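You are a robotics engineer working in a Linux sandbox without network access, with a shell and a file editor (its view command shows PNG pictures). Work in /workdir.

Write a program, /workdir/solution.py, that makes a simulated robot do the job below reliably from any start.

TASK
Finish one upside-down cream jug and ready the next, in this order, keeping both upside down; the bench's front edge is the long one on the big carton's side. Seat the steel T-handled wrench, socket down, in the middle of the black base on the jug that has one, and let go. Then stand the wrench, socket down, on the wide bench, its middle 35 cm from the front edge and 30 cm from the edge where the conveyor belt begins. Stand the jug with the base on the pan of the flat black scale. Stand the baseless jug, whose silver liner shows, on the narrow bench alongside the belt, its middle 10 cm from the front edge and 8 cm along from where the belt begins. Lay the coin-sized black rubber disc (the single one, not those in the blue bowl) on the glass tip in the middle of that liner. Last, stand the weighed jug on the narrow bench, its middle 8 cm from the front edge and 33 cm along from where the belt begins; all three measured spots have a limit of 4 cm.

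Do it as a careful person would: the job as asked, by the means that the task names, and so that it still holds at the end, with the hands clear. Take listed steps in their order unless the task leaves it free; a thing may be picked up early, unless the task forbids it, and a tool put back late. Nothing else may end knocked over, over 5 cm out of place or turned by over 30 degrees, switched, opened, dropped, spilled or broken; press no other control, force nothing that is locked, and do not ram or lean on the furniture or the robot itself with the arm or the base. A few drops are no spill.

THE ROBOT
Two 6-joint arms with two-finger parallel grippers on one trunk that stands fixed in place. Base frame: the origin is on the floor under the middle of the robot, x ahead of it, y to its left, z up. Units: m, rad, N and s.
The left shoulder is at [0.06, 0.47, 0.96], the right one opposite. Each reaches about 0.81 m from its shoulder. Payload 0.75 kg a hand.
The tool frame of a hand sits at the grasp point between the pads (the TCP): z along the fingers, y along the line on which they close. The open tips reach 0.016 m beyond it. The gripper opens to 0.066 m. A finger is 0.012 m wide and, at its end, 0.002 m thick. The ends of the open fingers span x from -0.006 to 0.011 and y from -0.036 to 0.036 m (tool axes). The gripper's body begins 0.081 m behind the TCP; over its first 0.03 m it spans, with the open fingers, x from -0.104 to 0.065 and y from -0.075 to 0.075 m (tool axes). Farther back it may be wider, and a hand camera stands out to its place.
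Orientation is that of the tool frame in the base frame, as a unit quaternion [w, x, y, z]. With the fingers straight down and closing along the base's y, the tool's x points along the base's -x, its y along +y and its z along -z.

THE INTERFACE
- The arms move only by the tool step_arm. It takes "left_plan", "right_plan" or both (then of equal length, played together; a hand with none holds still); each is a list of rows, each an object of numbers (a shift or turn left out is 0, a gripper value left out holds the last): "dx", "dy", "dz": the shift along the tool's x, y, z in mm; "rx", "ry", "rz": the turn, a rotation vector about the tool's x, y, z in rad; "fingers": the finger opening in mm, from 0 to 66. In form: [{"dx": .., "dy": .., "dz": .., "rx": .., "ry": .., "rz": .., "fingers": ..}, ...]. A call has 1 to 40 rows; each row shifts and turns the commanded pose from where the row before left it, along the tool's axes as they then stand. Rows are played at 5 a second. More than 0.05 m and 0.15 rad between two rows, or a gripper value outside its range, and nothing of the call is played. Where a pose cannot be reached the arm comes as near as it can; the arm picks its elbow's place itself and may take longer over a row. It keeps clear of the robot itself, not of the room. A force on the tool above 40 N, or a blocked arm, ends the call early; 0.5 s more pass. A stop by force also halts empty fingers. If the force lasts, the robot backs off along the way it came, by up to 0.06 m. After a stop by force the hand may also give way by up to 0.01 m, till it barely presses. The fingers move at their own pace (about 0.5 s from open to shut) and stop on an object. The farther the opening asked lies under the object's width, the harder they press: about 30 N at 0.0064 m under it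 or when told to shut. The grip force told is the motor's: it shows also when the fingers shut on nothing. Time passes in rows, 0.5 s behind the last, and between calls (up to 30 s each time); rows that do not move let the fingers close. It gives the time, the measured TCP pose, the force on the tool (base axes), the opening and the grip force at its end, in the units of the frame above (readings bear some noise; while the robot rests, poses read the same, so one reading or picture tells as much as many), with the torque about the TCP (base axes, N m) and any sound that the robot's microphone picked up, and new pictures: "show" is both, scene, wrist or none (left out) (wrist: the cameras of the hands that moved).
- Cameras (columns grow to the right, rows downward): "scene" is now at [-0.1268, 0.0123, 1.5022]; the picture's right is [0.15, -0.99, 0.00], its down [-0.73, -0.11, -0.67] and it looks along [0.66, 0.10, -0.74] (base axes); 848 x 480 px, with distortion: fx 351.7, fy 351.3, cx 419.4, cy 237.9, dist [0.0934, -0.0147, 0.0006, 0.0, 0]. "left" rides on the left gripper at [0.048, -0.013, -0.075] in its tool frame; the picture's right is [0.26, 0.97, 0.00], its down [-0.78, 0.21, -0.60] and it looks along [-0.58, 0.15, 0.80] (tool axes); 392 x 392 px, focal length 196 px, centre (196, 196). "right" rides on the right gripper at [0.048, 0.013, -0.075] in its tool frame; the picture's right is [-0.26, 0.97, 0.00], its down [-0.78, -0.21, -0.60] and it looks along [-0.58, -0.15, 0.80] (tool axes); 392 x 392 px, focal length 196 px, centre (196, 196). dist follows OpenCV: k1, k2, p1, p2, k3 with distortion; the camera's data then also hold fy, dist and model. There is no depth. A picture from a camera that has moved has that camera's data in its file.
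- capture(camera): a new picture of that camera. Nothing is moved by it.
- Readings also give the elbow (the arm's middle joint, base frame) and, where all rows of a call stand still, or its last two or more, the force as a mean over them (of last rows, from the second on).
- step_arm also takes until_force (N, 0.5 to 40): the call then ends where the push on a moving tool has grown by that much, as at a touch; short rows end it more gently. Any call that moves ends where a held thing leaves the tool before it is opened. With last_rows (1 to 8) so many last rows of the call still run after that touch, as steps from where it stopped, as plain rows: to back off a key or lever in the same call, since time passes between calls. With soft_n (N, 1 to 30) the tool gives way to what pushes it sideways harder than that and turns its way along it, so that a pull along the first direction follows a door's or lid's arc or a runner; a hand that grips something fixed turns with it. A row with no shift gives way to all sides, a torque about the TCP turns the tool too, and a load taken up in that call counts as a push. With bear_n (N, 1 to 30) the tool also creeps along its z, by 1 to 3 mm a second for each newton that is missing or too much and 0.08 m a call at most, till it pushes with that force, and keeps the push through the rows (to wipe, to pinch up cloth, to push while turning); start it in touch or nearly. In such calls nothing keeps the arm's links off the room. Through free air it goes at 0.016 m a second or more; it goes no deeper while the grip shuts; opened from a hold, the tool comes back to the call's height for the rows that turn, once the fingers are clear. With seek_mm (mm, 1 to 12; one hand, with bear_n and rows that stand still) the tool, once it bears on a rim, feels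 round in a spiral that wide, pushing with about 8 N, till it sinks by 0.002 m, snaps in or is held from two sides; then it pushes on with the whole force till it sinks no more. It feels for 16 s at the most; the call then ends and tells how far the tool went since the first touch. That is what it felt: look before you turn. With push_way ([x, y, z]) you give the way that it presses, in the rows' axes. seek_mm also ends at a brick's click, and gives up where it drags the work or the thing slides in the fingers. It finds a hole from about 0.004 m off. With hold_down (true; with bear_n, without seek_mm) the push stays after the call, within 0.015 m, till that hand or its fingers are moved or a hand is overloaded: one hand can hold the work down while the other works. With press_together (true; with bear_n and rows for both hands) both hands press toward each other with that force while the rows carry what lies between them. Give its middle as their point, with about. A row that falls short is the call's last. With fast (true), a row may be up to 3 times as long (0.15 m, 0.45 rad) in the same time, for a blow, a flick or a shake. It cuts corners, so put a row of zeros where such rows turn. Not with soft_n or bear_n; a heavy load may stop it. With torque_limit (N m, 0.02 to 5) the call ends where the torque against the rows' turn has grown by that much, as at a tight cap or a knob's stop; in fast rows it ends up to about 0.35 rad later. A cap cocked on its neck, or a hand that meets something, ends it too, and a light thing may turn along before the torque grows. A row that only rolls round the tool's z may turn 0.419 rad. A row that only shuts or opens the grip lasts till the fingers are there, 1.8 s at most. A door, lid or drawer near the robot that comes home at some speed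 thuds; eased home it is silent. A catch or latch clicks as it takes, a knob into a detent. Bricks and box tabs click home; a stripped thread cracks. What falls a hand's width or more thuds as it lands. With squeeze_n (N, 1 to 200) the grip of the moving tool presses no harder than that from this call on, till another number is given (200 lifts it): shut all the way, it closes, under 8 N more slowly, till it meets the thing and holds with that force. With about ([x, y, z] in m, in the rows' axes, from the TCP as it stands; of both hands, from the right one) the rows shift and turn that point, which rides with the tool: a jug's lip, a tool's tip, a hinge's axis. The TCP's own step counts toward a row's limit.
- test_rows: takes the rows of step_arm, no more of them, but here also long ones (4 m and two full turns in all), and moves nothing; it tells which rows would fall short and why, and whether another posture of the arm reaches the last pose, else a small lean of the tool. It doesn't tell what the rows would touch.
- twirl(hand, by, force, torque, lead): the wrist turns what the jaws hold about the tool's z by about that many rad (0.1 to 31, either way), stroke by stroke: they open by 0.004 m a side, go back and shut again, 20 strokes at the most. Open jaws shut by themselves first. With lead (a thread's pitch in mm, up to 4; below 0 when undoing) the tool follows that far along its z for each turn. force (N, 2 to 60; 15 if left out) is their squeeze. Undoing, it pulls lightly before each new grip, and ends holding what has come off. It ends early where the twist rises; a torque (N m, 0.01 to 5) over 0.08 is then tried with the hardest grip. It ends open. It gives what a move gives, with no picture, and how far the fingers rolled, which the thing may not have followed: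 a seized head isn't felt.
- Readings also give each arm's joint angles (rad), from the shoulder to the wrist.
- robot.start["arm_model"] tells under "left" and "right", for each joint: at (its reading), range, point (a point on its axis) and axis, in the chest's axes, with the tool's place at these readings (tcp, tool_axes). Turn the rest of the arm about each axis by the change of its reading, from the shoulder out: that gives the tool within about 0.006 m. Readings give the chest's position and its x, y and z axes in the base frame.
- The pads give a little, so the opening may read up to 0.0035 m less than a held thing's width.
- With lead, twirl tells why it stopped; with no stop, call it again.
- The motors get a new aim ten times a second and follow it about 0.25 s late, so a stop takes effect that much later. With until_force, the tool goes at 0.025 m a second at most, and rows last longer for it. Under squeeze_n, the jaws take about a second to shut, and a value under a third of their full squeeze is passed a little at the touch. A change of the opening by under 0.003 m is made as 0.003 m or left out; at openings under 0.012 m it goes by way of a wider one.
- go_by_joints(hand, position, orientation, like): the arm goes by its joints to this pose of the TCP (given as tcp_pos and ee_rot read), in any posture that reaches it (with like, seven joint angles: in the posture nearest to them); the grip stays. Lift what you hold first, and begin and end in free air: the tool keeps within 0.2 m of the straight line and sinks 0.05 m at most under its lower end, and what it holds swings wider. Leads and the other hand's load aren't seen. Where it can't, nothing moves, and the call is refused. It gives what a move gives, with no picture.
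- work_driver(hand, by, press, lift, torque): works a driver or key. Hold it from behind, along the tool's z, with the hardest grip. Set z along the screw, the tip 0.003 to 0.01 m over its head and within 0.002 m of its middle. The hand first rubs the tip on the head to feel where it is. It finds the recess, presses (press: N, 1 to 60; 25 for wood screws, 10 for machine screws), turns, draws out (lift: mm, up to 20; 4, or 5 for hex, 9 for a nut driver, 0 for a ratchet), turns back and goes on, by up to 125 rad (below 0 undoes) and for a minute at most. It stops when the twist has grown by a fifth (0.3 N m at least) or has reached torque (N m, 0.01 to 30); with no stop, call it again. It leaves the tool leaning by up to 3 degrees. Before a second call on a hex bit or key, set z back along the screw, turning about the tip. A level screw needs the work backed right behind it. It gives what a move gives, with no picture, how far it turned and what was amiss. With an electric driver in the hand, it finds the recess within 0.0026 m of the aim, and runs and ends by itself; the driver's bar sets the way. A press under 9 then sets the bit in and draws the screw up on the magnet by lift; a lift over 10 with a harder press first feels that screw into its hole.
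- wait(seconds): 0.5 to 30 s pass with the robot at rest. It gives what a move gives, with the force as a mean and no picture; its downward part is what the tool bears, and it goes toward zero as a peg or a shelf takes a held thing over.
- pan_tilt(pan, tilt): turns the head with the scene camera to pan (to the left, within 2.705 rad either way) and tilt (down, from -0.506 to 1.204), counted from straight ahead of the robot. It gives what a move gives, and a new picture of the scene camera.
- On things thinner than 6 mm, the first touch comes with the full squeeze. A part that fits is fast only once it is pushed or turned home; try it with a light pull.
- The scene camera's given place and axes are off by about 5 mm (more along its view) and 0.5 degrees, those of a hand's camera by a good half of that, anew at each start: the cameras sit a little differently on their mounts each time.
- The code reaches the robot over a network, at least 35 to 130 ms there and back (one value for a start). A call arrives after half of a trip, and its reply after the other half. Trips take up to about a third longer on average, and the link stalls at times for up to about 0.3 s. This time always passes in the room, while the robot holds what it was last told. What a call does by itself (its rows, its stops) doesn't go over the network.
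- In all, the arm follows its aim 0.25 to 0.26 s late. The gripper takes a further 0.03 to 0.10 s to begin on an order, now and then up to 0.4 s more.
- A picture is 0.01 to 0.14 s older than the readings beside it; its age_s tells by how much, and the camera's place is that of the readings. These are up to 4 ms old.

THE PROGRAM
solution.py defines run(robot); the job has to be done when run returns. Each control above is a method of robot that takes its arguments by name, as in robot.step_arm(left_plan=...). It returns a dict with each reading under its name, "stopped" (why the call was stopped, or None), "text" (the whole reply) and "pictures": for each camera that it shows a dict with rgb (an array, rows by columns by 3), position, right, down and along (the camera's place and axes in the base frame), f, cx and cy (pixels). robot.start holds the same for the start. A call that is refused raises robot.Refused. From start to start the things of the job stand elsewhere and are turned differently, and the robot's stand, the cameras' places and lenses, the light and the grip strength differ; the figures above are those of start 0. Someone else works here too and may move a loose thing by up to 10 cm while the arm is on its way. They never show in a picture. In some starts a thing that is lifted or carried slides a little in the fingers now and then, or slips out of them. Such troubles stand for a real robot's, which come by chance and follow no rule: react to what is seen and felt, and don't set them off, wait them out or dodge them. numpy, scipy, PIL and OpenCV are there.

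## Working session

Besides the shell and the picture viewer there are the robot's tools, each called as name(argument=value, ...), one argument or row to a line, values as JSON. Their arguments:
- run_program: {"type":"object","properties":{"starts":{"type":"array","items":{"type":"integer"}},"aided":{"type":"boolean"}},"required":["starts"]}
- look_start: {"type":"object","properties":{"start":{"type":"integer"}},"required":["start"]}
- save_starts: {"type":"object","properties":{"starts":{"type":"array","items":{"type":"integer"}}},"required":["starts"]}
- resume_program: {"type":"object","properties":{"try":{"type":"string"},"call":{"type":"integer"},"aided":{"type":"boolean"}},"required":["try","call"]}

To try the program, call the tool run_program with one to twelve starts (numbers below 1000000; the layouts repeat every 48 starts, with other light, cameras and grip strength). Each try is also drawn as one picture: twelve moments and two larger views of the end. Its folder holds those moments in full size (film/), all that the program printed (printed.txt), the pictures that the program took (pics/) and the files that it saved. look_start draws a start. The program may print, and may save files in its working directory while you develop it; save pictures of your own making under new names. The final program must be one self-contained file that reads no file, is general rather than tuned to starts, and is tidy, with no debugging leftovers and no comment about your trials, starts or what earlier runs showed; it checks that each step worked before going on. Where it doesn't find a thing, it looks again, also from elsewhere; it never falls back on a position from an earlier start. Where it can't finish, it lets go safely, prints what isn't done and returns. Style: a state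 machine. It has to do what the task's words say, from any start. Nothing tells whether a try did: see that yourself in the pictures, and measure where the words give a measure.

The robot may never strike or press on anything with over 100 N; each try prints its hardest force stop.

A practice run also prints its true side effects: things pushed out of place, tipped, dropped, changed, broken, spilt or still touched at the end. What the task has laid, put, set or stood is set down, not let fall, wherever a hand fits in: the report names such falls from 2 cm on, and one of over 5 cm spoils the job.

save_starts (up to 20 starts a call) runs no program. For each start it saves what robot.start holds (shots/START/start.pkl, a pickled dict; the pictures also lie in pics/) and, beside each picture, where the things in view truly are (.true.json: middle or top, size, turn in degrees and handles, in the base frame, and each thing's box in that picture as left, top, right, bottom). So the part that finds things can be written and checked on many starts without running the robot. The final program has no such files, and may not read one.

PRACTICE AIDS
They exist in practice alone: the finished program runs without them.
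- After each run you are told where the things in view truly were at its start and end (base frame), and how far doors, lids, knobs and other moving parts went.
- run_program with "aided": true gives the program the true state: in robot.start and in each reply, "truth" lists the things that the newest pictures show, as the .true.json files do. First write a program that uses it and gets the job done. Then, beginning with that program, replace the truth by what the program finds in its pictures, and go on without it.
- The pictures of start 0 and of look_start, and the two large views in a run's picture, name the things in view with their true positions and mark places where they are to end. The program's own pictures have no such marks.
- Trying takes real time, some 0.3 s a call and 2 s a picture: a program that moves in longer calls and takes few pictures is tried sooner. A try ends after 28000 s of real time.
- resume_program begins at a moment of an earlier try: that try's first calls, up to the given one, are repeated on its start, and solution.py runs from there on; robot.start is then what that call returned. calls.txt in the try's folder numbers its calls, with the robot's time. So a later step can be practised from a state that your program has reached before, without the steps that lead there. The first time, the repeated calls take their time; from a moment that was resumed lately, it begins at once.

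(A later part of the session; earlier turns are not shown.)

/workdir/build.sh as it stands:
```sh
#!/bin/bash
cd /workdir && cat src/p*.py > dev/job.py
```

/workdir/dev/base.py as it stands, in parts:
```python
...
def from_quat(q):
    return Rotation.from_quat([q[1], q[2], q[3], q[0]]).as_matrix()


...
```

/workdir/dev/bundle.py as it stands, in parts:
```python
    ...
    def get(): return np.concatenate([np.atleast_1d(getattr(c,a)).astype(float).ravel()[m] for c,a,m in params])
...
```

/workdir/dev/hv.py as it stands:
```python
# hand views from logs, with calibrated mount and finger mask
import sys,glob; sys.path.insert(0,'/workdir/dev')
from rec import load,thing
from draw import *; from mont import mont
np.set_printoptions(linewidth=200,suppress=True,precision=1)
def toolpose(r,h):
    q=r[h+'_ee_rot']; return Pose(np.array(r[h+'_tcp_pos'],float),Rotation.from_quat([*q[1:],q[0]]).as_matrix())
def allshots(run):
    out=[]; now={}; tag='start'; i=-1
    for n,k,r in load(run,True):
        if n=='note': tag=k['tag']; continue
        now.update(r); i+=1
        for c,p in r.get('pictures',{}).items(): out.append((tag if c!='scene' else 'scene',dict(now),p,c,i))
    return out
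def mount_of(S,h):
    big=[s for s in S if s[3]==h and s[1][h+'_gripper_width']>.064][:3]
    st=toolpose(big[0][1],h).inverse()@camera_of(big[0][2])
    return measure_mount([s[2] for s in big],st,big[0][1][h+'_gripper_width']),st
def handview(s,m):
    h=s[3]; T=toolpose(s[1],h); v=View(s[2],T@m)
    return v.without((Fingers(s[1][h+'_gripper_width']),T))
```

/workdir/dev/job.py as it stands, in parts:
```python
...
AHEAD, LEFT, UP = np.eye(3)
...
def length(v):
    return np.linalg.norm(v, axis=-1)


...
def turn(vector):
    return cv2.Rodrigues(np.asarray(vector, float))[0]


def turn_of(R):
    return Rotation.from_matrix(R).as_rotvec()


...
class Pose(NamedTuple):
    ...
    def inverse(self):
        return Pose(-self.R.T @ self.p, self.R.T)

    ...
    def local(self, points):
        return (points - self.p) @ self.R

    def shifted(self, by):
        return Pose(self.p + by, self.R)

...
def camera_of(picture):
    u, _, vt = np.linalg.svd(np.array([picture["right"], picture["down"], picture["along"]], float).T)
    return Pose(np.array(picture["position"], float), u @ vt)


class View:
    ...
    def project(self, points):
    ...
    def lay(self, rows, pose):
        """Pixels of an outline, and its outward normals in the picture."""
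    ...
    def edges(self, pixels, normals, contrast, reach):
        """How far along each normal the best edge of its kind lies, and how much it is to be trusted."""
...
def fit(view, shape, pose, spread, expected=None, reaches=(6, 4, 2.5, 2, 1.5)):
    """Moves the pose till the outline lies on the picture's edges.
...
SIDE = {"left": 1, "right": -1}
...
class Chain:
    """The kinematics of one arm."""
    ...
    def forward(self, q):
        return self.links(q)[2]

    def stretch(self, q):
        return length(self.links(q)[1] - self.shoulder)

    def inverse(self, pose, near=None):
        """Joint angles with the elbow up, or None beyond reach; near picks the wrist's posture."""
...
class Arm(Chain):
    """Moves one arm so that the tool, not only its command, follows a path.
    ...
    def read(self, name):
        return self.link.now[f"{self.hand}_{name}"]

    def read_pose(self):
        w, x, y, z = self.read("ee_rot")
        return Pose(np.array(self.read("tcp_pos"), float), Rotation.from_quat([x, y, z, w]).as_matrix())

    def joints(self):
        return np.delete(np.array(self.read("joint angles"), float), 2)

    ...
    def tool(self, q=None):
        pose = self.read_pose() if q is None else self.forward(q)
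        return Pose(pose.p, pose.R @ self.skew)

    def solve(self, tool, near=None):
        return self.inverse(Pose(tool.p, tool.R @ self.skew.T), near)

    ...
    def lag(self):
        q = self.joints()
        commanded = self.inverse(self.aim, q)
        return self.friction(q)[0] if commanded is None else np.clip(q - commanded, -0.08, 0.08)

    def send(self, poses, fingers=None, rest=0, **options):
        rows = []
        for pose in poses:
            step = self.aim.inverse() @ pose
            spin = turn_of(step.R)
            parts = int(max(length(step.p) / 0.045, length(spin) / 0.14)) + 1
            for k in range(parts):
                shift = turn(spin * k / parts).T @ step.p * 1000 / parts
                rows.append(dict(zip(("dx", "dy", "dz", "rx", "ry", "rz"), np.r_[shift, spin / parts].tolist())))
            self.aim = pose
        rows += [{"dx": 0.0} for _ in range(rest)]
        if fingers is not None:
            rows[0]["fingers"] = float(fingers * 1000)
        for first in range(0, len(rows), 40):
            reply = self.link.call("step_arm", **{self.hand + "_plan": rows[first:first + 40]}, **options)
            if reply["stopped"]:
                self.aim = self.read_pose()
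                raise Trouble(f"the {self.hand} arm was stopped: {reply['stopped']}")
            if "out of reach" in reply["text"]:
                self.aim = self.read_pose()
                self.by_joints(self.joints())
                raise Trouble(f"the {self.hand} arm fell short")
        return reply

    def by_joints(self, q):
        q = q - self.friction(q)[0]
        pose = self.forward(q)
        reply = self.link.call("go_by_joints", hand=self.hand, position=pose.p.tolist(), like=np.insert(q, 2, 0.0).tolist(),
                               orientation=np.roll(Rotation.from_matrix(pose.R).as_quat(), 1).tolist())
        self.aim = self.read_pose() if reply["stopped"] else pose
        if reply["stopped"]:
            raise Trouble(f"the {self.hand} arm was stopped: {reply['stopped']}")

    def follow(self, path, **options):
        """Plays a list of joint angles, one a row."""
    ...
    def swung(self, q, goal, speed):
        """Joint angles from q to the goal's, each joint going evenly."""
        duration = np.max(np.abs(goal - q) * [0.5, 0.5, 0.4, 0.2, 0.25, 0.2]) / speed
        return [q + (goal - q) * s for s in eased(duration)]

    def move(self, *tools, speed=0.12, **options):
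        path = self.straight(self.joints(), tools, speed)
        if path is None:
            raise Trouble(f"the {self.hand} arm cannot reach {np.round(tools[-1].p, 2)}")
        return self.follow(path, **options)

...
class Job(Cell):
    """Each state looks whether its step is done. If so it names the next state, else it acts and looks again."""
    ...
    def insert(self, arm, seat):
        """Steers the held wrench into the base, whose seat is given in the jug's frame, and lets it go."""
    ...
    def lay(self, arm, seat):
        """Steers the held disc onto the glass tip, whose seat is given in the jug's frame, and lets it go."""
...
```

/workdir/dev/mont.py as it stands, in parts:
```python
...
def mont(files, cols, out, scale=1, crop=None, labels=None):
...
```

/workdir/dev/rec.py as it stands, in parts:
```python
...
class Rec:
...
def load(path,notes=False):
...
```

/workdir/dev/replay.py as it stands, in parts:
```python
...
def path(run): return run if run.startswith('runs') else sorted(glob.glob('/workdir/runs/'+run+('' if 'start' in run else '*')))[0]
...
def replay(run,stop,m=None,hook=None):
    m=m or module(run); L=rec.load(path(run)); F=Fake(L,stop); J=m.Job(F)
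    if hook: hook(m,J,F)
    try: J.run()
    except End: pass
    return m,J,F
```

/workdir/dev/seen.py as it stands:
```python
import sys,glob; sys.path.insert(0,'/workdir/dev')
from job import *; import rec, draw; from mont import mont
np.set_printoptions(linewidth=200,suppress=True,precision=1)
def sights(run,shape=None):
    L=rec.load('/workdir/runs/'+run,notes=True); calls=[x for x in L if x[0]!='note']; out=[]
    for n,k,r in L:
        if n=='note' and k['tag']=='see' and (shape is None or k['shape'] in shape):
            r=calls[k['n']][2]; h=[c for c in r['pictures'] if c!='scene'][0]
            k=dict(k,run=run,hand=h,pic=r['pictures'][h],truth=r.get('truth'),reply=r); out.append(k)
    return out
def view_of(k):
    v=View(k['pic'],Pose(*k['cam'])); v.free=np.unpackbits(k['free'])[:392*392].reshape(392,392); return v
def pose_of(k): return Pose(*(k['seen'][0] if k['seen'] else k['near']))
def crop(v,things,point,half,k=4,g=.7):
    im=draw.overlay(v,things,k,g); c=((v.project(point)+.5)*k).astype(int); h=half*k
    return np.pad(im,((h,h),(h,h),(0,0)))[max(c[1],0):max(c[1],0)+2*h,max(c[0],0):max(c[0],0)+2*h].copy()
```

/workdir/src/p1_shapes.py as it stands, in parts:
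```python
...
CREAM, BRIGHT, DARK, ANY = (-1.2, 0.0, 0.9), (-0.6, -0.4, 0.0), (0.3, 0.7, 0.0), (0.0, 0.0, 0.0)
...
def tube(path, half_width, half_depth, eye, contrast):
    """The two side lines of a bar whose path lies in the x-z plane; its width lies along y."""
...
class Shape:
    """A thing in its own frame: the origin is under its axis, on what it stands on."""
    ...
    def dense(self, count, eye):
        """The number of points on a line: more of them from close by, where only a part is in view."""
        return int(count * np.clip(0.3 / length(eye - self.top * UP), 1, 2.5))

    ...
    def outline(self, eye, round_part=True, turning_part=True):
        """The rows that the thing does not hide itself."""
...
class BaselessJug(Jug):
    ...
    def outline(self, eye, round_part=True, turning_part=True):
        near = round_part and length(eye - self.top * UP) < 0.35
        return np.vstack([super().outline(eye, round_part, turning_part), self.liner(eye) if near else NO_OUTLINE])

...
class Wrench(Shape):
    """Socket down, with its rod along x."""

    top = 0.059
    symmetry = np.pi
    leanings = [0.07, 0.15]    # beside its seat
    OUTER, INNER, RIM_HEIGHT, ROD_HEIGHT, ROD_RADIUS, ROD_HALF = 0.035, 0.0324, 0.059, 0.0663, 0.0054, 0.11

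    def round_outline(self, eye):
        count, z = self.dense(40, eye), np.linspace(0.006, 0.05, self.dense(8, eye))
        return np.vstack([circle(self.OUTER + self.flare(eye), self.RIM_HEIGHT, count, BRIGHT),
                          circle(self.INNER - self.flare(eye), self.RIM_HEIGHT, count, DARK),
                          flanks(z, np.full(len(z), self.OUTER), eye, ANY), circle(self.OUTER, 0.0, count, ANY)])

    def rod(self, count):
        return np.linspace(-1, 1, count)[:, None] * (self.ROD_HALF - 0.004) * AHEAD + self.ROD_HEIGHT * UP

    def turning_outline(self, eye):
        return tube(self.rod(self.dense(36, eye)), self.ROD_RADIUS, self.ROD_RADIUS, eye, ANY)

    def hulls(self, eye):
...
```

View /workdir/view/a.png

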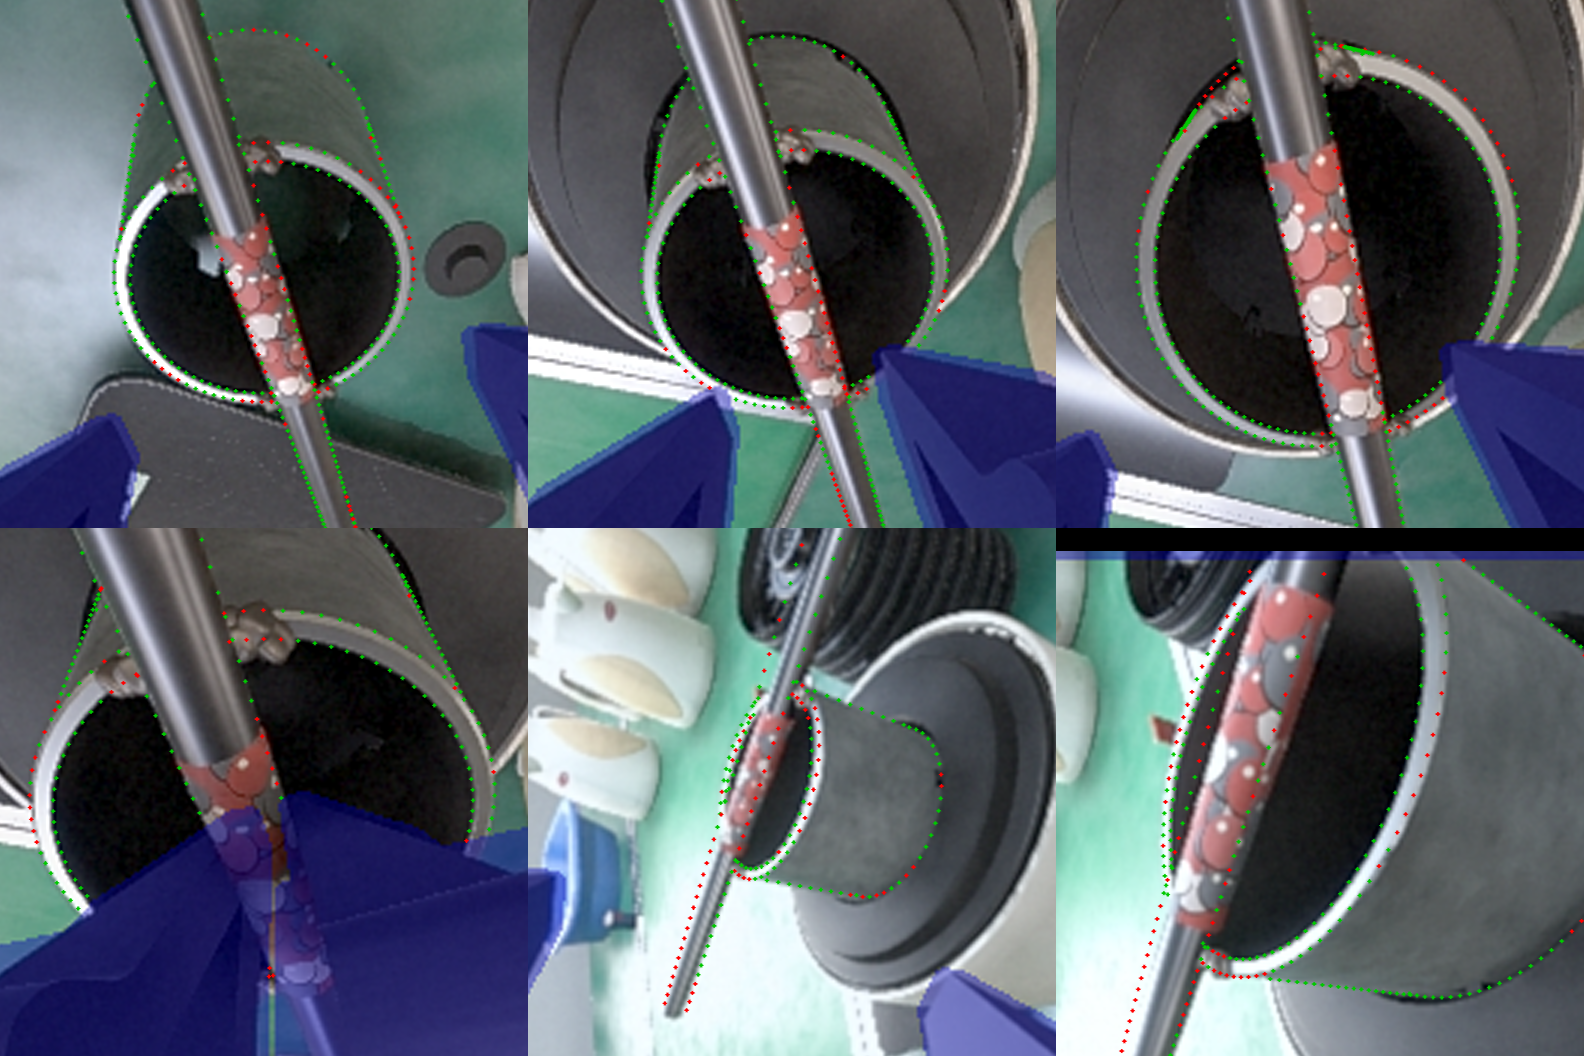

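```bash
cd /workdir && cat dev/bundle.py | head -50; ./py - <<'E'
import rec,numpy as np
np.set_printoptions(linewidth=200,suppress=True,precision=1)
L=rec.load('runs/019_start2')
for n in (58,59,61):
    nm,k,r=L[n]; print(n,r['text'][:330].replace('\n',' | '))
    print(np.array([[w.get(a,0)*(1 if a[0]=='d' else 57.3) for a in ('dx','dy','dz','rx','ry','rz')] for w in k['left_plan'][:5]]))
E
```

```text
from hv import *; from data import RUNS,truth0; import pickle,os,time
SH=dict(based=BasedJug(),baseless=BaselessJug(),wrench=Wrench(),disc=Disc(),scale=Scale())
SP=[.02,.02,.02,.05,.05,.1]
def collect():
    O=[]
    for r in RUNS[:8]:
        S=allshots(r); T=truth0(r); M={h:mount_of(S,h) for h in('left','right')}
        for s in [x for x in S if x[0]=='scene'][1:2]+[x for x in S if x[0] in('baseless','scale','based','wrench')]+[x for x in S if x[0]=='finger'][3::4]:
            v=View(s[2]) if s[3]=='scene' else handview(s,M[s[3]][0] or M[s[3]][1]); got=[]
            for n,sh in SH.items():
                P=upright(T[n][:3],T[n][3]); w=v.without(*[g for g in got if n!='baseless' and n!='based']); rows=sh.outline(P.local(v.pose.p))
                if len(rows)==0 or w.sees(v.project(P.put(rows[:,:3]))).mean()<.55: 
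                    if n in('based','baseless'): got.append((sh,P))
                    continue
                f=find(w,sh,P,(.03,.03,0),SP if s[3]!='scene' else [.02,.02,.003,.005,.005,.02],True,most=1)
                if not f: print('miss',r[-7:],s[4],n,getattr(sh,'darkness',lambda *a:0)(w,fit(w,sh,P,SP,reaches=(12,8,4,2)).pose))
                if f and f.share>.35: O.append([n,w,f.pose,s[3],r[-7:]+':'+str(s[4]),P]); got.append((sh,f.pose))
    return O
def refine(O,names,params,its=3):
    """params: list of (cls, attr, mask)"""
    def get(): return np.concatenate([np.atleast_1d(getattr(c,a)).astype(float).ravel()[m] for c,a,m in params])
    def put(x):
        k=0
        for c,a,m in params:
            old=np.array(getattr(c,a),float); f=old.ravel().copy(); n=len(f[m]); f[m]=x[k:k+n]; k+=n
            setattr(c,a,f.reshape(old.shape) if old.ndim else float(f[0]))
    x0=get(); x=x0.copy()
    for it in range(its):
        H=np.eye(len(x))/.001**2; g=(x0-x)/.001**2; shs=[]
        for o in O:
            if o[0] not in names: continue
            sh,v=SH[o[0]],o[1]; sp=np.array(SP if o[3]!='scene' else [.02,.02,.003,.005,.005,.01])
            f=fit(v,sh,o[2],sp,Pose(np.r_[o[2].p[:2],.72],o[5].R),reaches=(3,2)); o[2]=P=f.pose; shs.append(f.share); eye=P.local(v.pose.p)
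            allr=lambda: np.vstack([sh.round_outline(eye),sh.turning_outline(eye)])
            R0=allr(); vis=(R0[:,None,:3]==sh.outline(eye)[None,:,:3]).all(2).any(1)
            px,n=v.lay(R0,P); off,tr=v.edges(px,n,R0[:,9:],4 if it<2 else 2.5); w=tr*vis/(1+(off/(2 if it<2 else .7))**2)
            A=[]
            for k in range(len(x)):
                e=x.copy(); e[k]+=1e-6; put(e); R1=allr(); A.append(((v.project(P.put(R1[:,:3]))-px)*n).sum(1)*1e6 if len(R1)==len(R0) else np.zeros(len(R0)))
            put(x); A=np.array(A).T; pts=P.put(R0[:,:3]); pull=np.stack([((v.project(pts+1e-5*e)-px)*n).sum(1)*1e5 for e in np.eye(3)],1)
            B=np.hstack([pull,np.cross(pts-P.put(sh.top*UP),pull)]); BB=B.T@(B*w[:,None])+np.diag(1/sp**2); AB=A.T@(B*w[:,None]); K=AB@np.linalg.inv(BB)
            H+=A.T@(A*w[:,None])-K@AB.T; g+=A.T@(w*off)-K@(B.T@(w*off))
        x=x+np.linalg.solve(H,g); put(x); print(it,len(shs),'share',np.mean(shs).round(3))
    for c,a,m in params: print(c.__name__,a,np.round(np.array(getattr(c,a))*1000,1).tolist())
if __name__=='__main__':
    t=time.time(); O=collect(); print(len(O),time.time()-t); A=slice(None)
    xz=lambda n:np.tile([True,False,True],n)
    import glob
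    S=allshots(glob.glob('runs/008*')[0]); m=mount_of(S,'right')[0]
    refine(O,('based','baseless'),[(Jug,'RIM',A),(Jug,'FLARE',A),(BasedJug,'RECESS',A),(BasedJug,'CROWN',A)],4)
58 clock: 110.8 | left_tcp_pos: [0.4721, -0.1015, 1.0522] | left_ee_rot: [0.133, -0.206, 0.846, -0.474] | left_wrist_force: [11.5, -15.0, -14.0] | left_ft_torque: [-0.11, -0.49, 0.15] | left_gripper_width: 0.0072 | left_grip_force: 33.2 | left_joint angles: [0.909, 0.681, 0.0, 0.892, 0.244, 0.56, 1.248] | left_elbow: [0.2041, 0.285, 1.1561] | right_
[[-1.8 -0.9 -1.   0.   0.5  0. ]
 [ 1.  -3.9 -2.5  0.1  1.3 -0.7]
 [ 1.2 -3.9 -2.4  0.1  1.3 -0.7]
 [ 0.6 -1.8 -1.1  0.1  0.6 -0.3]]
59 clock: 112.2 | left_tcp_pos: [0.4813, -0.0929, 1.0481] | left_ee_rot: [0.138, -0.21, 0.848, -0.466] | left_wrist_force: [-8.6, 8.8, -5.7] | left_ft_torque: [-0.07, -0.45, 0.07] | left_gripper_width: 0.0072 | left_grip_force: 32.7 | left_joint angles: [0.894, 0.679, 0.0, 0.901, 0.234, 0.564, 1.248] | left_elbow: [0.207, 0.287, 1.156] | right_tcp_p
[[ -5.5   5.    0.7  -0.4  -0.8  -0.3]
 [-13.1   1.5  -4.7  -0.2  -1.4  -0.7]
 [-20.5   2.5  -7.5  -0.3  -2.1  -1.1]
 [-26.7   3.4  -9.8  -0.3  -2.8  -1.5]
 [-31.8   4.2 -11.7  -0.3  -3.3  -1.8]]
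61 clock: 115.4 | left_tcp_pos: [0.4728, -0.1014, 1.0519] | left_ee_rot: [0.141, -0.223, 0.842, -0.47] | left_wrist_force: [3.8, -7.2, 1.8] | left_ft_torque: [-0.09, -0.44, 0.05] | left_gripper_width: 0.0072 | left_grip_force: 33.0 | left_joint angles: [0.922, 0.677, 0.0, 0.895, 0.161, 0.548, 1.347] | left_elbow: [0.202, 0.283, 1.1561] | right_tcp_p
[[  2.2 -24.3 -19.3   2.7  -0.4  -0.4]
 [  2.3 -25.2 -18.2   2.7  -0.4  -0.4]
 [  4.9  -4.2  -2.7   0.4  -0.8  -0.9]
 [  2.7  -2.3  -1.6   0.3  -0.4  -0.5]]
```

```bash
cd /workdir && cat dev/exp_disc.py | head -30; sed -n 55,64p runs/019_start2/calls.txt | cut -c1-200; grep -h "stopped in row" runs/*/out.txt | cut -c1-170 | sort | uniq -c | sort -rn | head
```

```text
import sys; sys.path.insert(0,'/workdir/dev')
import numpy as np, rec
from job import *
np.set_printoptions(suppress=True,precision=1)
def run(robot):
    R=rec.Rec(robot); link=Link(R); arm=Arm(link,'right')
    def st(tag=''):
        arm.picture(); d=rec.thing(R.truth,'rubber tip guard'); t=rec.thing(R.truth,'glass tip of the liner')
        m=np.array(d['centre'])-t['top']-[0,0,.004]
        if tag: print(tag,m*1000,'tilt',d['tilt'],d['foot_top_z'],'w',arm.width(),arm.read('wrist_force'))
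        return m
    def goto(g,n=6,tag=''):
        for i in range(n):
            m=st()
            e=np.array(g)/1000-m
            if np.abs(e[:2]).max()<.0006 and abs(e[2])<.0016: break
            arm.move(arm.tool().shifted(e),speed=.02)
        st(tag)
    arm.by_joints(arm.joints()-[0,.03,0,0,0,0])
    for off in OFFS:
        goto([*off,12],8,f'over {off}')
        arm.move(arm.tool().shifted([0,0,-.006]),speed=.02); st('  mid')
        arm.move(arm.tool().shifted([0,0,-.006]),speed=.02); st('  low')
        if off is not OFFS[-1]: arm.move(arm.tool().shifted([0,0,.014]),speed=.02)
    arm.grip(.03); st('released')
OFFS=[(2,0),(0,3),(-4,0),(0,0)]
55 105.4 s step_arm
56 107.7 s step_arm
57 108.5 s step_arm
58 110.8 s step_arm
59 112.2 s step_arm
60 113.0 s step_arm
61 115.4 s step_arm
62 117.4 s step_arm
63 119.6 s step_arm
64 125.5 s step_arm
      3 Trouble while seating the wrench in the base: the right arm was stopped: stopped in row 6 (right hand): the held thing left the tool; the commanded pose is now the measur
      1 Trouble while standing the wrench on the wide bench: the left arm was stopped: stopped in row 3 (left hand): the force on the tool passed its limit at 40 N (the readings 
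      1 Trouble while standing the weighed jug on the narrow bench: the right arm was stopped: stopped in row 5 (right hand): the held thing left the tool; the commanded pose is 
      1 Trouble while standing the jug with the base on the scale: the right arm was stopped: stopped in row 9 (right hand): the held thing left the tool; the commanded pose is n
      1 Trouble while putting back: the right arm was stopped: stopped in row 4 (right hand): the force on the tool passed its limit at 41 N (the readings are from after the stop
      1 Trouble while putting back: the right arm was stopped: stopped in row 1 (right hand): the force on the tool passed its limit at 40 N (the readings are from after the stop
      1 Trouble while putting back: the left arm was stopped: stopped in row 4 (left hand): the force on the tool passed its limit at 40 N (the readings are from after the stop);
```

```bash
cd /workdir && cat > dev/state.py <<'E'
import sys,pickle,io,contextlib
from replay import *
run,stop=sys.argv[1],int(sys.argv[2]); S={}
def plain(x):
    if hasattr(x,'_fields'): return (type(x).__name__,[plain(v) for v in x])
    return x
def hook(m,J,F):
    f=m.Arm.send
    def send(a,*p,**k):
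        if F.n==stop and not S:
            S.update(arms={h:{n:plain(getattr(b,n)) for n in ('aim','sag','skew','mount','offset','load')} for h,b in J.arms.items()},things={n:plain(p) for n,p in J.things.items()},bench=plain(J.bench)); raise End
        return f(a,*p,**k)
    m.Arm.send=send
with contextlib.redirect_stdout(io.StringIO()): replay(run,stop+5,hook=hook)
pickle.dump(S,open('/workdir/dev/state.pkl','wb')); print(S['arms']['left']['sag'],S['arms']['right']['sag'])
E
cat >> dev/rec.py <<'E'
def restore(J,m):
    S=pickle.load(open('/workdir/dev/state.pkl','rb'))
    def back(x): return getattr(m,x[0])(*[back(v) for v in x[1]]) if isinstance(x,tuple) and isinstance(x[0],str) else x
    for h,d in S['arms'].items():
        for n,v in d.items(): setattr(J.arms[h],n,back(v))
    J.things={n:back(p) for n,p in S['things'].items()}; J.bench=back(S['bench'])
E
./py dev/state.py 019_start2 58; cat > solution.py <<'E'
import sys; sys.path.insert(0,'/workdir/dev')
import numpy as np, rec, job
from job import *
np.set_printoptions(suppress=True,precision=1,linewidth=200)
def run(robot):
    R=rec.Rec(robot); J=Job(R); rec.restore(J,job); a=J.arms['left']
    def st(tag): print(tag,a.read_pose().p*1000,'lag',np.degrees(a.lag()),'F',a.read('wrist_force'))
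    st('start'); q0=a.joints()
    for speed in (.05,.1,.16,.16):
        for q in (q0+[.2,0,0,0,0,0],q0):
            try: a.follow(a.swung(a.joints(),q,speed)); st(f'ok {speed}')
            except Trouble as t: st(f'STOP {speed} {str(t)[26:45]}')
    a.move(a.tool().shifted(.02*UP),speed=.03); st('up')
    try: a.send([a.aim.shifted(-.004*UP)],until_force=.5); st('nostop')
    except Trouble as t: st(f'STOP {str(t)[26:75]}')
    try: a.send([a.aim.shifted(.04*AHEAD)],until_force=.5); st('nostop')
    except Trouble as t: st(f'STOP {str(t)[26:75]}')
    a.send([],rest=10); st('rest')
    for i in range(6):
        try: a.send([a.aim.shifted(.008*UP)]); st('step')
        except Trouble as t: st('STOP')
E
```

```text
[-0.     0.018  0.01  -0.004  0.005 -0.013] [-0.013  0.004  0.007  0.012 -0.002 -0.015]
```

resume_program(
  try="019_start2",
  call=58,
)

```text
start 2: the program ran to its end; ended at 140 s after 18 calls; force stops 4, the hardest at 40 N; side effects: wrench is still touched; wrench does not stay where it was left; picture: runs/020_start2/film.png
truly, at the start (base frame, m): socket wrench middle [0.438, -0.288, 0.756], turned -136.0 degrees; jug base middle [0.428, -0.122, 0.96], turned 78.0 degrees; end bench top [0.78, 0.8, 0.72], turned -90.0 degrees; based vacuum jug middle [0.433, -0.098, 0.841], turned 78.0 degrees; baseless vacuum jug middle [0.56, 0.133, 0.841], turned -1.0 degrees; rubber tip guard middle [0.43, -0.21, 0.724], turned -90.0 degrees; glass tip of the liner top [0.535, 0.134, 0.943], turned -121.0 degrees; jug base middle [0.509, -0.45, 0.896], turned -52.0 degrees; jug base middle [0.511, -0.45, 0.878], turned 80.0 degrees
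truly, at the end (base frame, m): socket wrench middle [0.423, -0.116, 1.087], turned -151.0 degrees; jug base middle [0.428, -0.122, 0.96], turned 78.0 degrees; end bench top [0.78, 0.8, 0.72], turned -90.0 degrees; based vacuum jug middle [0.433, -0.098, 0.841], turned 78.0 degrees; kitchen scale pan top [0.6, -0.182, 0.738], turned 0.0 degrees; baseless vacuum jug middle [0.56, 0.133, 0.841], turned -1.0 degrees; rubber tip guard middle [0.43, -0.21, 0.724], turned -90.0 degrees; glass tip of the liner top [0.535, 0.134, 0.943], turned -121.0 degrees; jug base middle [0.509, -0.45, 0.896], turned -52.0 degrees; jug base middle [0.511, -0.45, 0.878], turned 80.0 degrees; jug base middle [0.51, -0.45, 0.86], turned -171.0 degrees; jug lid middle [0.429, -0.119, 0.729], turned to 0.0 degrees (shut 0.0, open 70.0); jug base middle [0.509, -0.45, 0.842], turned 35.0 degrees; jug base middle [0.511, -0.45, 0.824], turned 156.0 degrees; jug base middle [0.426, -0.572, 0.77], turned 108.0 degrees; kitchen scale middle [0.6, -0.2, 0.729], turned 0.0 degrees
truly, parts that move: jug lid turns from 0 (shut) to 70 (open) degrees: 0 at the start, 0 to 0 on the way, 0 at the end
start [ 472.  -101.6 1052.1] lag [ 0.1  4.5  1.1 -0.6  0.  -0.5] F [9.9, -15.7, -14.5]
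STOP 0.05 stopped in row 8 (l [ 435.4 -125.6 1057.9] lag [ 0.   0.  -0.  -0.2  0.   0.1] F [-0.9, 2.0, -2.1]
ok 0.05 [ 473.7 -101.1 1057. ] lag [ 0.   1.3  0.1  0.   0.5 -0.4] F [7.3, -10.7, 0.1]
ok 0.1 [ 351.1 -171.3 1061.3] lag [ 0.   0.8 -0.2 -1.1  0.5  0.5] F [-9.0, 19.0, -9.8]
ok 0.1 [ 472.8 -100.9 1053. ] lag [ 0.   0.8  0.2  0.2  0.1 -0.5] F [11.1, -14.4, 1.8]
ok 0.16 [ 350.2 -171.1 1058.3] lag [ 0.   0.4  0.5 -0.9  0.3  0.3] F [-11.6, 25.6, -12.8]
ok 0.16 [ 474.  -101.3 1055.6] lag [ 0.   0.4 -0.1  0.3  0.3 -0.7] F [5.6, -9.6, 2.4]
ok 0.16 [ 349.9 -168.8 1049. ] lag [-0.1 -0.1  1.  -0.3 -0.  -0.1] F [-8.4, 14.8, -6.7]
ok 0.16 [ 472.9 -101.4 1053.5] lag [ 0.   0.1  1.1  0.1 -0.  -0.6] F [-11.7, 13.4, -7.2]
up [ 475.2 -100.5 1073. ] lag [-0.2  0.1  1.3  0.4 -0.5 -1. ] F [-13.8, 16.9, -10.5]
STOP stopped in row 1 (left hand): the force on the to [ 476.1  -99.9 1070.6] lag [-0.  -0.   0.  -0.   0.1 -0. ] F [7.1, -7.9, 3.4]
STOP stopped in row 1 (left hand): the force on the to [ 476.1  -99.7 1069.8] lag [-0.   0.   0.   0.2 -0.1 -0.1] F [-4.4, 5.7, -2.7]
rest [ 476.4  -99.5 1068.5] lag [-0.   0.   0.1  0.2 -0.1 -0.3] F [-1.3, 1.4, -1.6]
step [ 475.2  -98.6 1067.9] lag [-0.  -0.1  1.5  0.3 -0.4 -0.9] F [-18.9, 22.4, -13.5]
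step [ 475.4  -98.6 1077.6] lag [-0.  -0.2  1.5  0.3 -0.4 -0.8] F [-20.9, 23.2, -13.9]
step [ 475.3  -98.6 1088.1] lag [-0.  -0.3  1.4  0.3 -0.5 -0.8] F [-22.1, 27.2, -15.0]
STOP [ 474.9  -97.9 1097.3] lag [-0.   0.1 -0.2  0.1  0.1 -0.2] F [-0.1, 0.6, -1.7]
STOP [ 474.2  -96.9 1102. ] lag [ 0.   0.  -0.1 -0.1  0.1 -0. ] F [-0.2, 1.0, -1.4]
STOP [ 473.8  -95.7 1105.9] lag [-0.  -0.1  0.1  0.2 -0.1 -0.3] F [3.0, -3.2, 0.9]
```

```bash
cd /workdir && cp dev/stub.py solution.py; cat > dev/stiff.py <<'E'
from job import *; import rec,glob,sys
np.set_printoptions(suppress=True,precision=2,linewidth=200)
def pose(r,h):
    w,x,y,z=r[h+'_ee_rot']; return Pose(np.array(r[h+'_tcp_pos']),Rotation.from_quat([x,y,z,w]).as_matrix())
def jac(C,q):
    T=C.forward(q); J=[]
    for e in np.eye(6):
        U=C.forward(q+1e-5*e); J.append(np.r_[U.p-T.p,turn_of(U.R@T.R.T)]/1e-5)
    return np.array(J).T
def samples(run):
    L=rec.load(run); aim={h:pose(L[0][2],h) for h in SIDE}; out=[]; last={}
    for n,(nm,k,r) in enumerate(L[1:],1):
        for h in SIDE:
            if nm=='go_by_joints' and k['hand']==h:
                w,x,y,z=k['orientation']; aim[h]=Pose(np.array(k['position']),Rotation.from_quat([x,y,z,w]).as_matrix())
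            elif nm=='step_arm' and h+'_plan' in k:
                for w in k[h+'_plan']: aim[h]=aim[h]@Pose(np.array([w.get(a,0) for a in('dx','dy','dz')])/1000,turn([w.get(a,0) for a in('rx','ry','rz')]))
            else: continue
            if r['stopped'] or 'out of reach' in r.get('text',''): aim[h]=pose(r,h); continue
            C=Chain(h); q=np.delete(r[h+'_joint angles'],2); c=C.inverse(aim[h],q)
            if c is None: continue
            tau=jac(C,q).T@np.r_[r[h+'_wrist_force'],r[h+'_ft_torque']]
            out.append(dict(n=n,h=h,q=q,lag=q-c,tau=tau,F=np.array(r[h+'_wrist_force']),d=C.stretch(q),dq=q-last.get(h,q),w=r[h+'_gripper_width'],g=r[h+'_grip_force'],reach=length((pose(r,h).p-C.shoulder)[:2]))); last[h]=q
    return out
if __name__=='__main__':
  for run in sys.argv[1:]:
    S=samples('runs/'+run)
    for h in SIDE:
        s=[x for x in S if x['h']==h and abs(x['q'][4])>.3 and np.abs(x['lag']).max()<.1]; lag=np.array([x['lag'] for x in s]); tau=np.array([x['tau'] for x in s])
        K=[np.polyfit(lag[:,j],tau[:,j],1) for j in range(6)]
        print(run,h,'K',np.array(K)[:,0],'off',np.array(K)[:3,1],'res',np.array([np.std(tau[:,j]-np.polyval(K[j],lag[:,j])) for j in range(3)]))
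        for j in (1,2):
          for loaded in (0,1):
            for sg in (1,-1):
                t=[(x['reach'],x['tau'][j]) for x in s if x['dq'][j]*sg>.015 and (x['g']>20)==loaded]
                if len(t)>2: t=np.array(t); print('   j',j,'load',loaded,'way',sg,len(t),'reach %.2f tau %.2f +- %.2f'%(t[:,0].mean(),t[:,1].mean(),t[:,1].std()),end=';')
          print()
        print('   top F',[(x['n'],round(length(x['F'])),round(x['d'],3)) for x in sorted(s,key=lambda x:-length(x['F']))[:5]].__repr__().replace('np.float64',''))
E
./py dev/stiff.py 019_start1 019_start4 019_start2 | cut -c1-230
```

```text
019_start1 left K [ -5.75  95.7  129.95   6.39 179.06   4.52] off [-0.37 -0.83  1.13] res [0.81 2.12 3.31]
   j 1 load 0 way 1 20 reach 0.51 tau 0.56 +- 1.95;   j 1 load 0 way -1 21 reach 0.37 tau 2.03 +- 2.23;   j 1 load 1 way 1 4 reach 0.58 tau 0.33 +- 2.68;   j 1 load 1 way -1 3 reach 0.55 tau 5.12 +- 2.18;
   j 2 load 0 way 1 15 reach 0.34 tau -2.94 +- 1.72;   j 2 load 0 way -1 27 reach 0.49 tau 3.63 +- 1.65;   j 2 load 1 way -1 6 reach 0.56 tau 3.85 +- 2.29;
   top F [(207, 30, (0.59)), (246, 29, (0.597)), (247, 29, (0.597)), (140, 28, (0.523)), (254, 27, (0.589))]
019_start1 right K [  -9.     41.43  361.13    2.17 -108.55    1.7 ] off [-0.14  0.64  0.04] res [0.6  2.55 3.52]
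   j 1 load 0 way 1 29 reach 0.45 tau -0.36 +- 2.32;   j 1 load 0 way -1 18 reach 0.42 tau 1.86 +- 2.36;   j 1 load 1 way -1 3 reach 0.46 tau 7.17 +- 0.48;
   j 2 load 0 way 1 16 reach 0.38 tau -3.50 +- 1.13;   j 2 load 0 way -1 22 reach 0.47 tau 3.97 +- 2.56;   j 2 load 1 way 1 4 reach 0.53 tau -5.40 +- 0.33;   j 2 load 1 way -1 6 reach 0.50 tau 7.16 +- 1.98;
   top F [(172, 34, (0.598)), (243, 33, (0.6)), (111, 33, (0.548)), (109, 32, (0.552)), (173, 32, (0.598))]
019_start4 left K [ 15.49  67.69 191.66  -1.55 -64.58   5.54] off [ 0.2  -0.42 -1.51] res [0.65 2.32 3.34]
   j 1 load 0 way 1 7 reach 0.45 tau -0.53 +- 1.99;   j 1 load 0 way -1 6 reach 0.45 tau 2.00 +- 1.99;   j 1 load 1 way 1 5 reach 0.58 tau 2.06 +- 2.69;
   j 2 load 0 way 1 5 reach 0.48 tau -1.47 +- 1.10;   j 2 load 0 way -1 6 reach 0.40 tau 1.90 +- 2.73;   j 2 load 1 way 1 4 reach 0.60 tau -2.39 +- 1.83;   j 2 load 1 way -1 4 reach 0.58 tau 6.26 +- 2.10;
   top F [(154, 31, (0.555)), (153, 31, (0.557)), (151, 30, (0.561)), (155, 29, (0.555)), (148, 27, (0.564))]
019_start4 right K [  -9.     45.82  263.22   13.41 -102.66    1.23] off [0.12 0.87 0.  ] res [0.63 2.15 3.55]
   j 1 load 0 way 1 30 reach 0.45 tau 0.26 +- 2.22;   j 1 load 0 way -1 25 reach 0.36 tau 1.72 +- 1.87;   j 1 load 1 way -1 5 reach 0.47 tau 3.92 +- 2.20;
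   j 2 load 0 way 1 23 reach 0.33 tau -3.26 +- 0.85;   j 2 load 0 way -1 30 reach 0.49 tau 3.99 +- 2.06;   j 2 load 1 way 1 8 reach 0.50 tau -4.13 +- 1.36;   j 2 load 1 way -1 8 reach 0.47 tau 6.63 +- 1.65;
   top F [(199, 33, (0.597)), (254, 32, (0.593)), (259, 32, (0.589)), (232, 31, (0.588)), (200, 31, (0.597))]
019_start2 left K [ -5.05  10.1   49.45  10.46 -14.82  -0.02] off [ 0.01  0.98 -1.79] res [0.74 3.3  5.46]
   j 1 load 0 way 1 15 reach 0.53 tau 2.21 +- 1.83;   j 1 load 0 way -1 14 reach 0.38 tau -0.77 +- 1.27;
   j 2 load 0 way 1 13 reach 0.39 tau -5.65 +- 1.44;   j 2 load 0 way -1 16 reach 0.51 tau 5.26 +- 2.03;
   top F [(113, 35, (0.596)), (118, 34, (0.594)), (164, 34, (0.593)), (178, 34, (0.575)), (135, 34, (0.591))]
019_start2 right K [ 11.53  26.82 309.85  -2.79  54.24   2.59] off [ 0.05 -0.45 -2.4 ] res [0.57 2.48 3.39]
   j 1 load 0 way 1 20 reach 0.42 tau -0.28 +- 2.53;   j 1 load 0 way -1 27 reach 0.36 tau 0.12 +- 1.55;   j 1 load 1 way -1 3 reach 0.49 tau 2.92 +- 2.61;
   j 2 load 0 way 1 30 reach 0.37 tau -4.62 +- 1.39;   j 2 load 0 way -1 16 reach 0.40 tau 4.54 +- 1.70;   j 2 load 1 way 1 3 reach 0.51 tau -2.59 +- 1.89;
   top F [(24, 30, (0.541)), (44, 29, (0.575)), (45, 28, (0.576)), (25, 27, (0.541)), (171, 27, (0.542))]
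```

```bash
cd /workdir && python3 - <<'E'
f='src/p1_shapes.py'; s=open(f).read()
s=s.replace('''    OUTER, INNER, RIM_HEIGHT, ROD_HEIGHT, ROD_RADIUS, ROD_HALF = 0.035, 0.0324, 0.059, 0.0663, 0.0054, 0.11
''','''    OUTER, INNER, RIM_HEIGHT = 0.035, 0.0324, 0.061
    ROD_HEIGHT, ROD_HALF, ROD_RADIUS, TAPE_RADIUS = 0.0663, 0.11, 0.005, 0.0055
''')
s=s.replace('''        return tube(self.rod(self.dense(36, eye)), self.ROD_RADIUS, self.ROD_RADIUS, eye, ANY)
''','''        rod = self.rod(self.dense(36, eye))
        radius = np.where(np.abs(rod[:, :1]) < 0.024, self.TAPE_RADIUS, self.ROD_RADIUS)
        return tube(rod, radius, radius, eye, ANY)
''')
open(f,'w').write(s)
E
./build.sh; cat > dev/bundle2.py <<'E'
from seen import *
def refine(O,sh,params,its=4,sp=(.01,.01,.01,.06,.06,.06),prior=.002):
    get=lambda: np.array([np.ravel(getattr(c,a))[i] for c,a,i in params],float)
    def put(x):
        for (c,a,i),v in zip(params,x):
            old=np.array(getattr(c,a),float); f=old.ravel().copy(); f[i]=v; setattr(c,a,f.reshape(old.shape) if old.ndim else float(v))
    x0=get(); x=x0.copy(); sp=np.array(sp)
    for it in range(its):
        H=np.eye(len(x))/prior**2; g=(x0-x)/prior**2; shs=[]
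        for o in O:
            v=o['v']; f=fit(v,sh,o['P'],sp,reaches=(4,3,2) if it<2 else (2,1.5)); o['P']=P=f.pose; o['f']=f; shs.append(f.share); eye=P.local(v.pose.p)
            R0=sh.outline(eye); px,n=v.lay(R0,P); off,tr=v.edges(px,n,R0[:,9:],4 if it<2 else 2.5); w=tr/(1+(off/(2 if it<2 else .7))**2); A=[]
            for k in range(len(x)):
                e=x.copy(); e[k]+=1e-7; put(e); R1=sh.outline(eye); A.append(((v.project(P.put(R1[:,:3]))-px)*n).sum(1)*1e7 if len(R1)==len(R0) else np.zeros(len(R0)))
            put(x); A=np.array(A).T; pts=P.put(R0[:,:3]); pull=np.stack([((v.project(pts+1e-5*e)-px)*n).sum(1)*1e5 for e in np.eye(3)],1)
            B=np.hstack([pull,np.cross(pts-P.put(sh.top*UP),pull)]); BB=B.T@(B*w[:,None])+np.diag(1/sp**2); AB=A.T@(B*w[:,None]); K=AB@np.linalg.inv(BB)
            H+=A.T@(A*w[:,None])-K@AB.T; g+=A.T@(w*off)-K@(B.T@(w*off))
        x=x+np.linalg.solve(H,g); put(x); print(it,len(shs),'share %.3f'%np.mean(shs),[f'{a}={v*1000:.2f}' for (c,a,i),v in zip(params,x)] if it in(0,its-1) else '')
def pick(runs,shapes,cond=lambda k:True):
    O=[]
    for r in runs:
        last=None
        for k in sights(r,shapes):
            if not k['seen'] or not cond(k): continue
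            rel=Pose(*k['cam']).inverse()@pose_of(k)
            if last is not None and length(rel.p-last.p)<.004: continue
            last=rel; k['v']=view_of(k); k['P']=pose_of(k); O.append(k)
    return O
E
cat > /tmp/t9.py <<'E'
from bundle2 import *
R=['019_start0','019_start1','019_start2','019_start4']
O=pick(R,['Wrench'],lambda k:k['n']<(100 if k['run'][-1] in '02' else 999))
print([(o['run'][-1],o['n']) for o in O])
Shape.FL=.003; Shape.flare=lambda s,eye: s.FL*min(length(eye-s.top*UP),.4)
W=Wrench
ro=W.round_outline
def seated(o): return o['P'].p[2]>.93 and o['P'].p[2]<.985
class W2(Wrench):
    def round_outline(s,eye): 
        r=ro(s,eye); return r[r[:,2]>.012]
for name,sub,sh in (('nofoot',O,W2()),('foot',[o for o in O if not seated(o)],Wrench())):
    print(name); refine(sub,sh,[(W,'INNER',0),(W,'RIM_HEIGHT',0),(W,'ROD_RADIUS',0),(W,'TAPE_RADIUS',0),(Shape,'FL',0)]+[(W,'ROD_HEIGHT',0)]*(name=='foot'),6)
ims=[crop(o['v'],[(Wrench(),o['P'])],o['P'].put(.045*UP),88,3) for o in O if o['hand']=='left'][:6]
mont(ims,3,'view/a.png')
E
time ./py /tmp/t9.py
```

```text
[('0', 13), ('0', 15), ('0', 22), ('0', 45), ('0', 47), ('0', 51), ('0', 53), ('0', 59), ('0', 81), ('0', 83), ('0', 89), ('1', 13), ('1', 15), ('1', 21), ('1', 41), ('1', 43), ('1', 47), ('1', 49), ('1', 56), ('1', 61), ('1', 63), ('2', 13), ('2', 15), ('2', 22), ('2', 25), ('2', 32), ('2', 43), ('2', 45), ('2', 49), ('2', 51), ('2', 57), ('4', 13), ('4', 15), ('4', 21), ('4', 65), ('4', 67), ('4', 71), ('4', 73), ('4', 82), ('4', 87)]
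nofoot
0 40 share 0.686 ['INNER=32.38', 'RIM_HEIGHT=60.64', 'ROD_RADIUS=4.91', 'TAPE_RADIUS=5.85', 'FL=2.64']
1 40 share 0.724 
2 40 share 0.741 
3 40 share 0.742 
4 40 share 0.741 
5 40 share 0.742 ['INNER=32.25', 'RIM_HEIGHT=60.44', 'ROD_RADIUS=4.76', 'TAPE_RADIUS=6.14', 'FL=1.99']
foot
0 20 share 0.707 ['INNER=32.34', 'RIM_HEIGHT=60.29', 'ROD_RADIUS=4.77', 'TAPE_RADIUS=6.04', 'FL=1.73', 'ROD_HEIGHT=66.20']
1 20 share 0.714 
2 20 share 0.715 
3 20 share 0.718 
4 20 share 0.717 
5 20 share 0.710 ['INNER=32.24', 'RIM_HEIGHT=60.46', 'ROD_RADIUS=4.77', 'TAPE_RADIUS=6.06', 'FL=1.22', 'ROD_HEIGHT=66.35']
real	0m16.660s
user	0m16.193s
sys	0m0.440s
```

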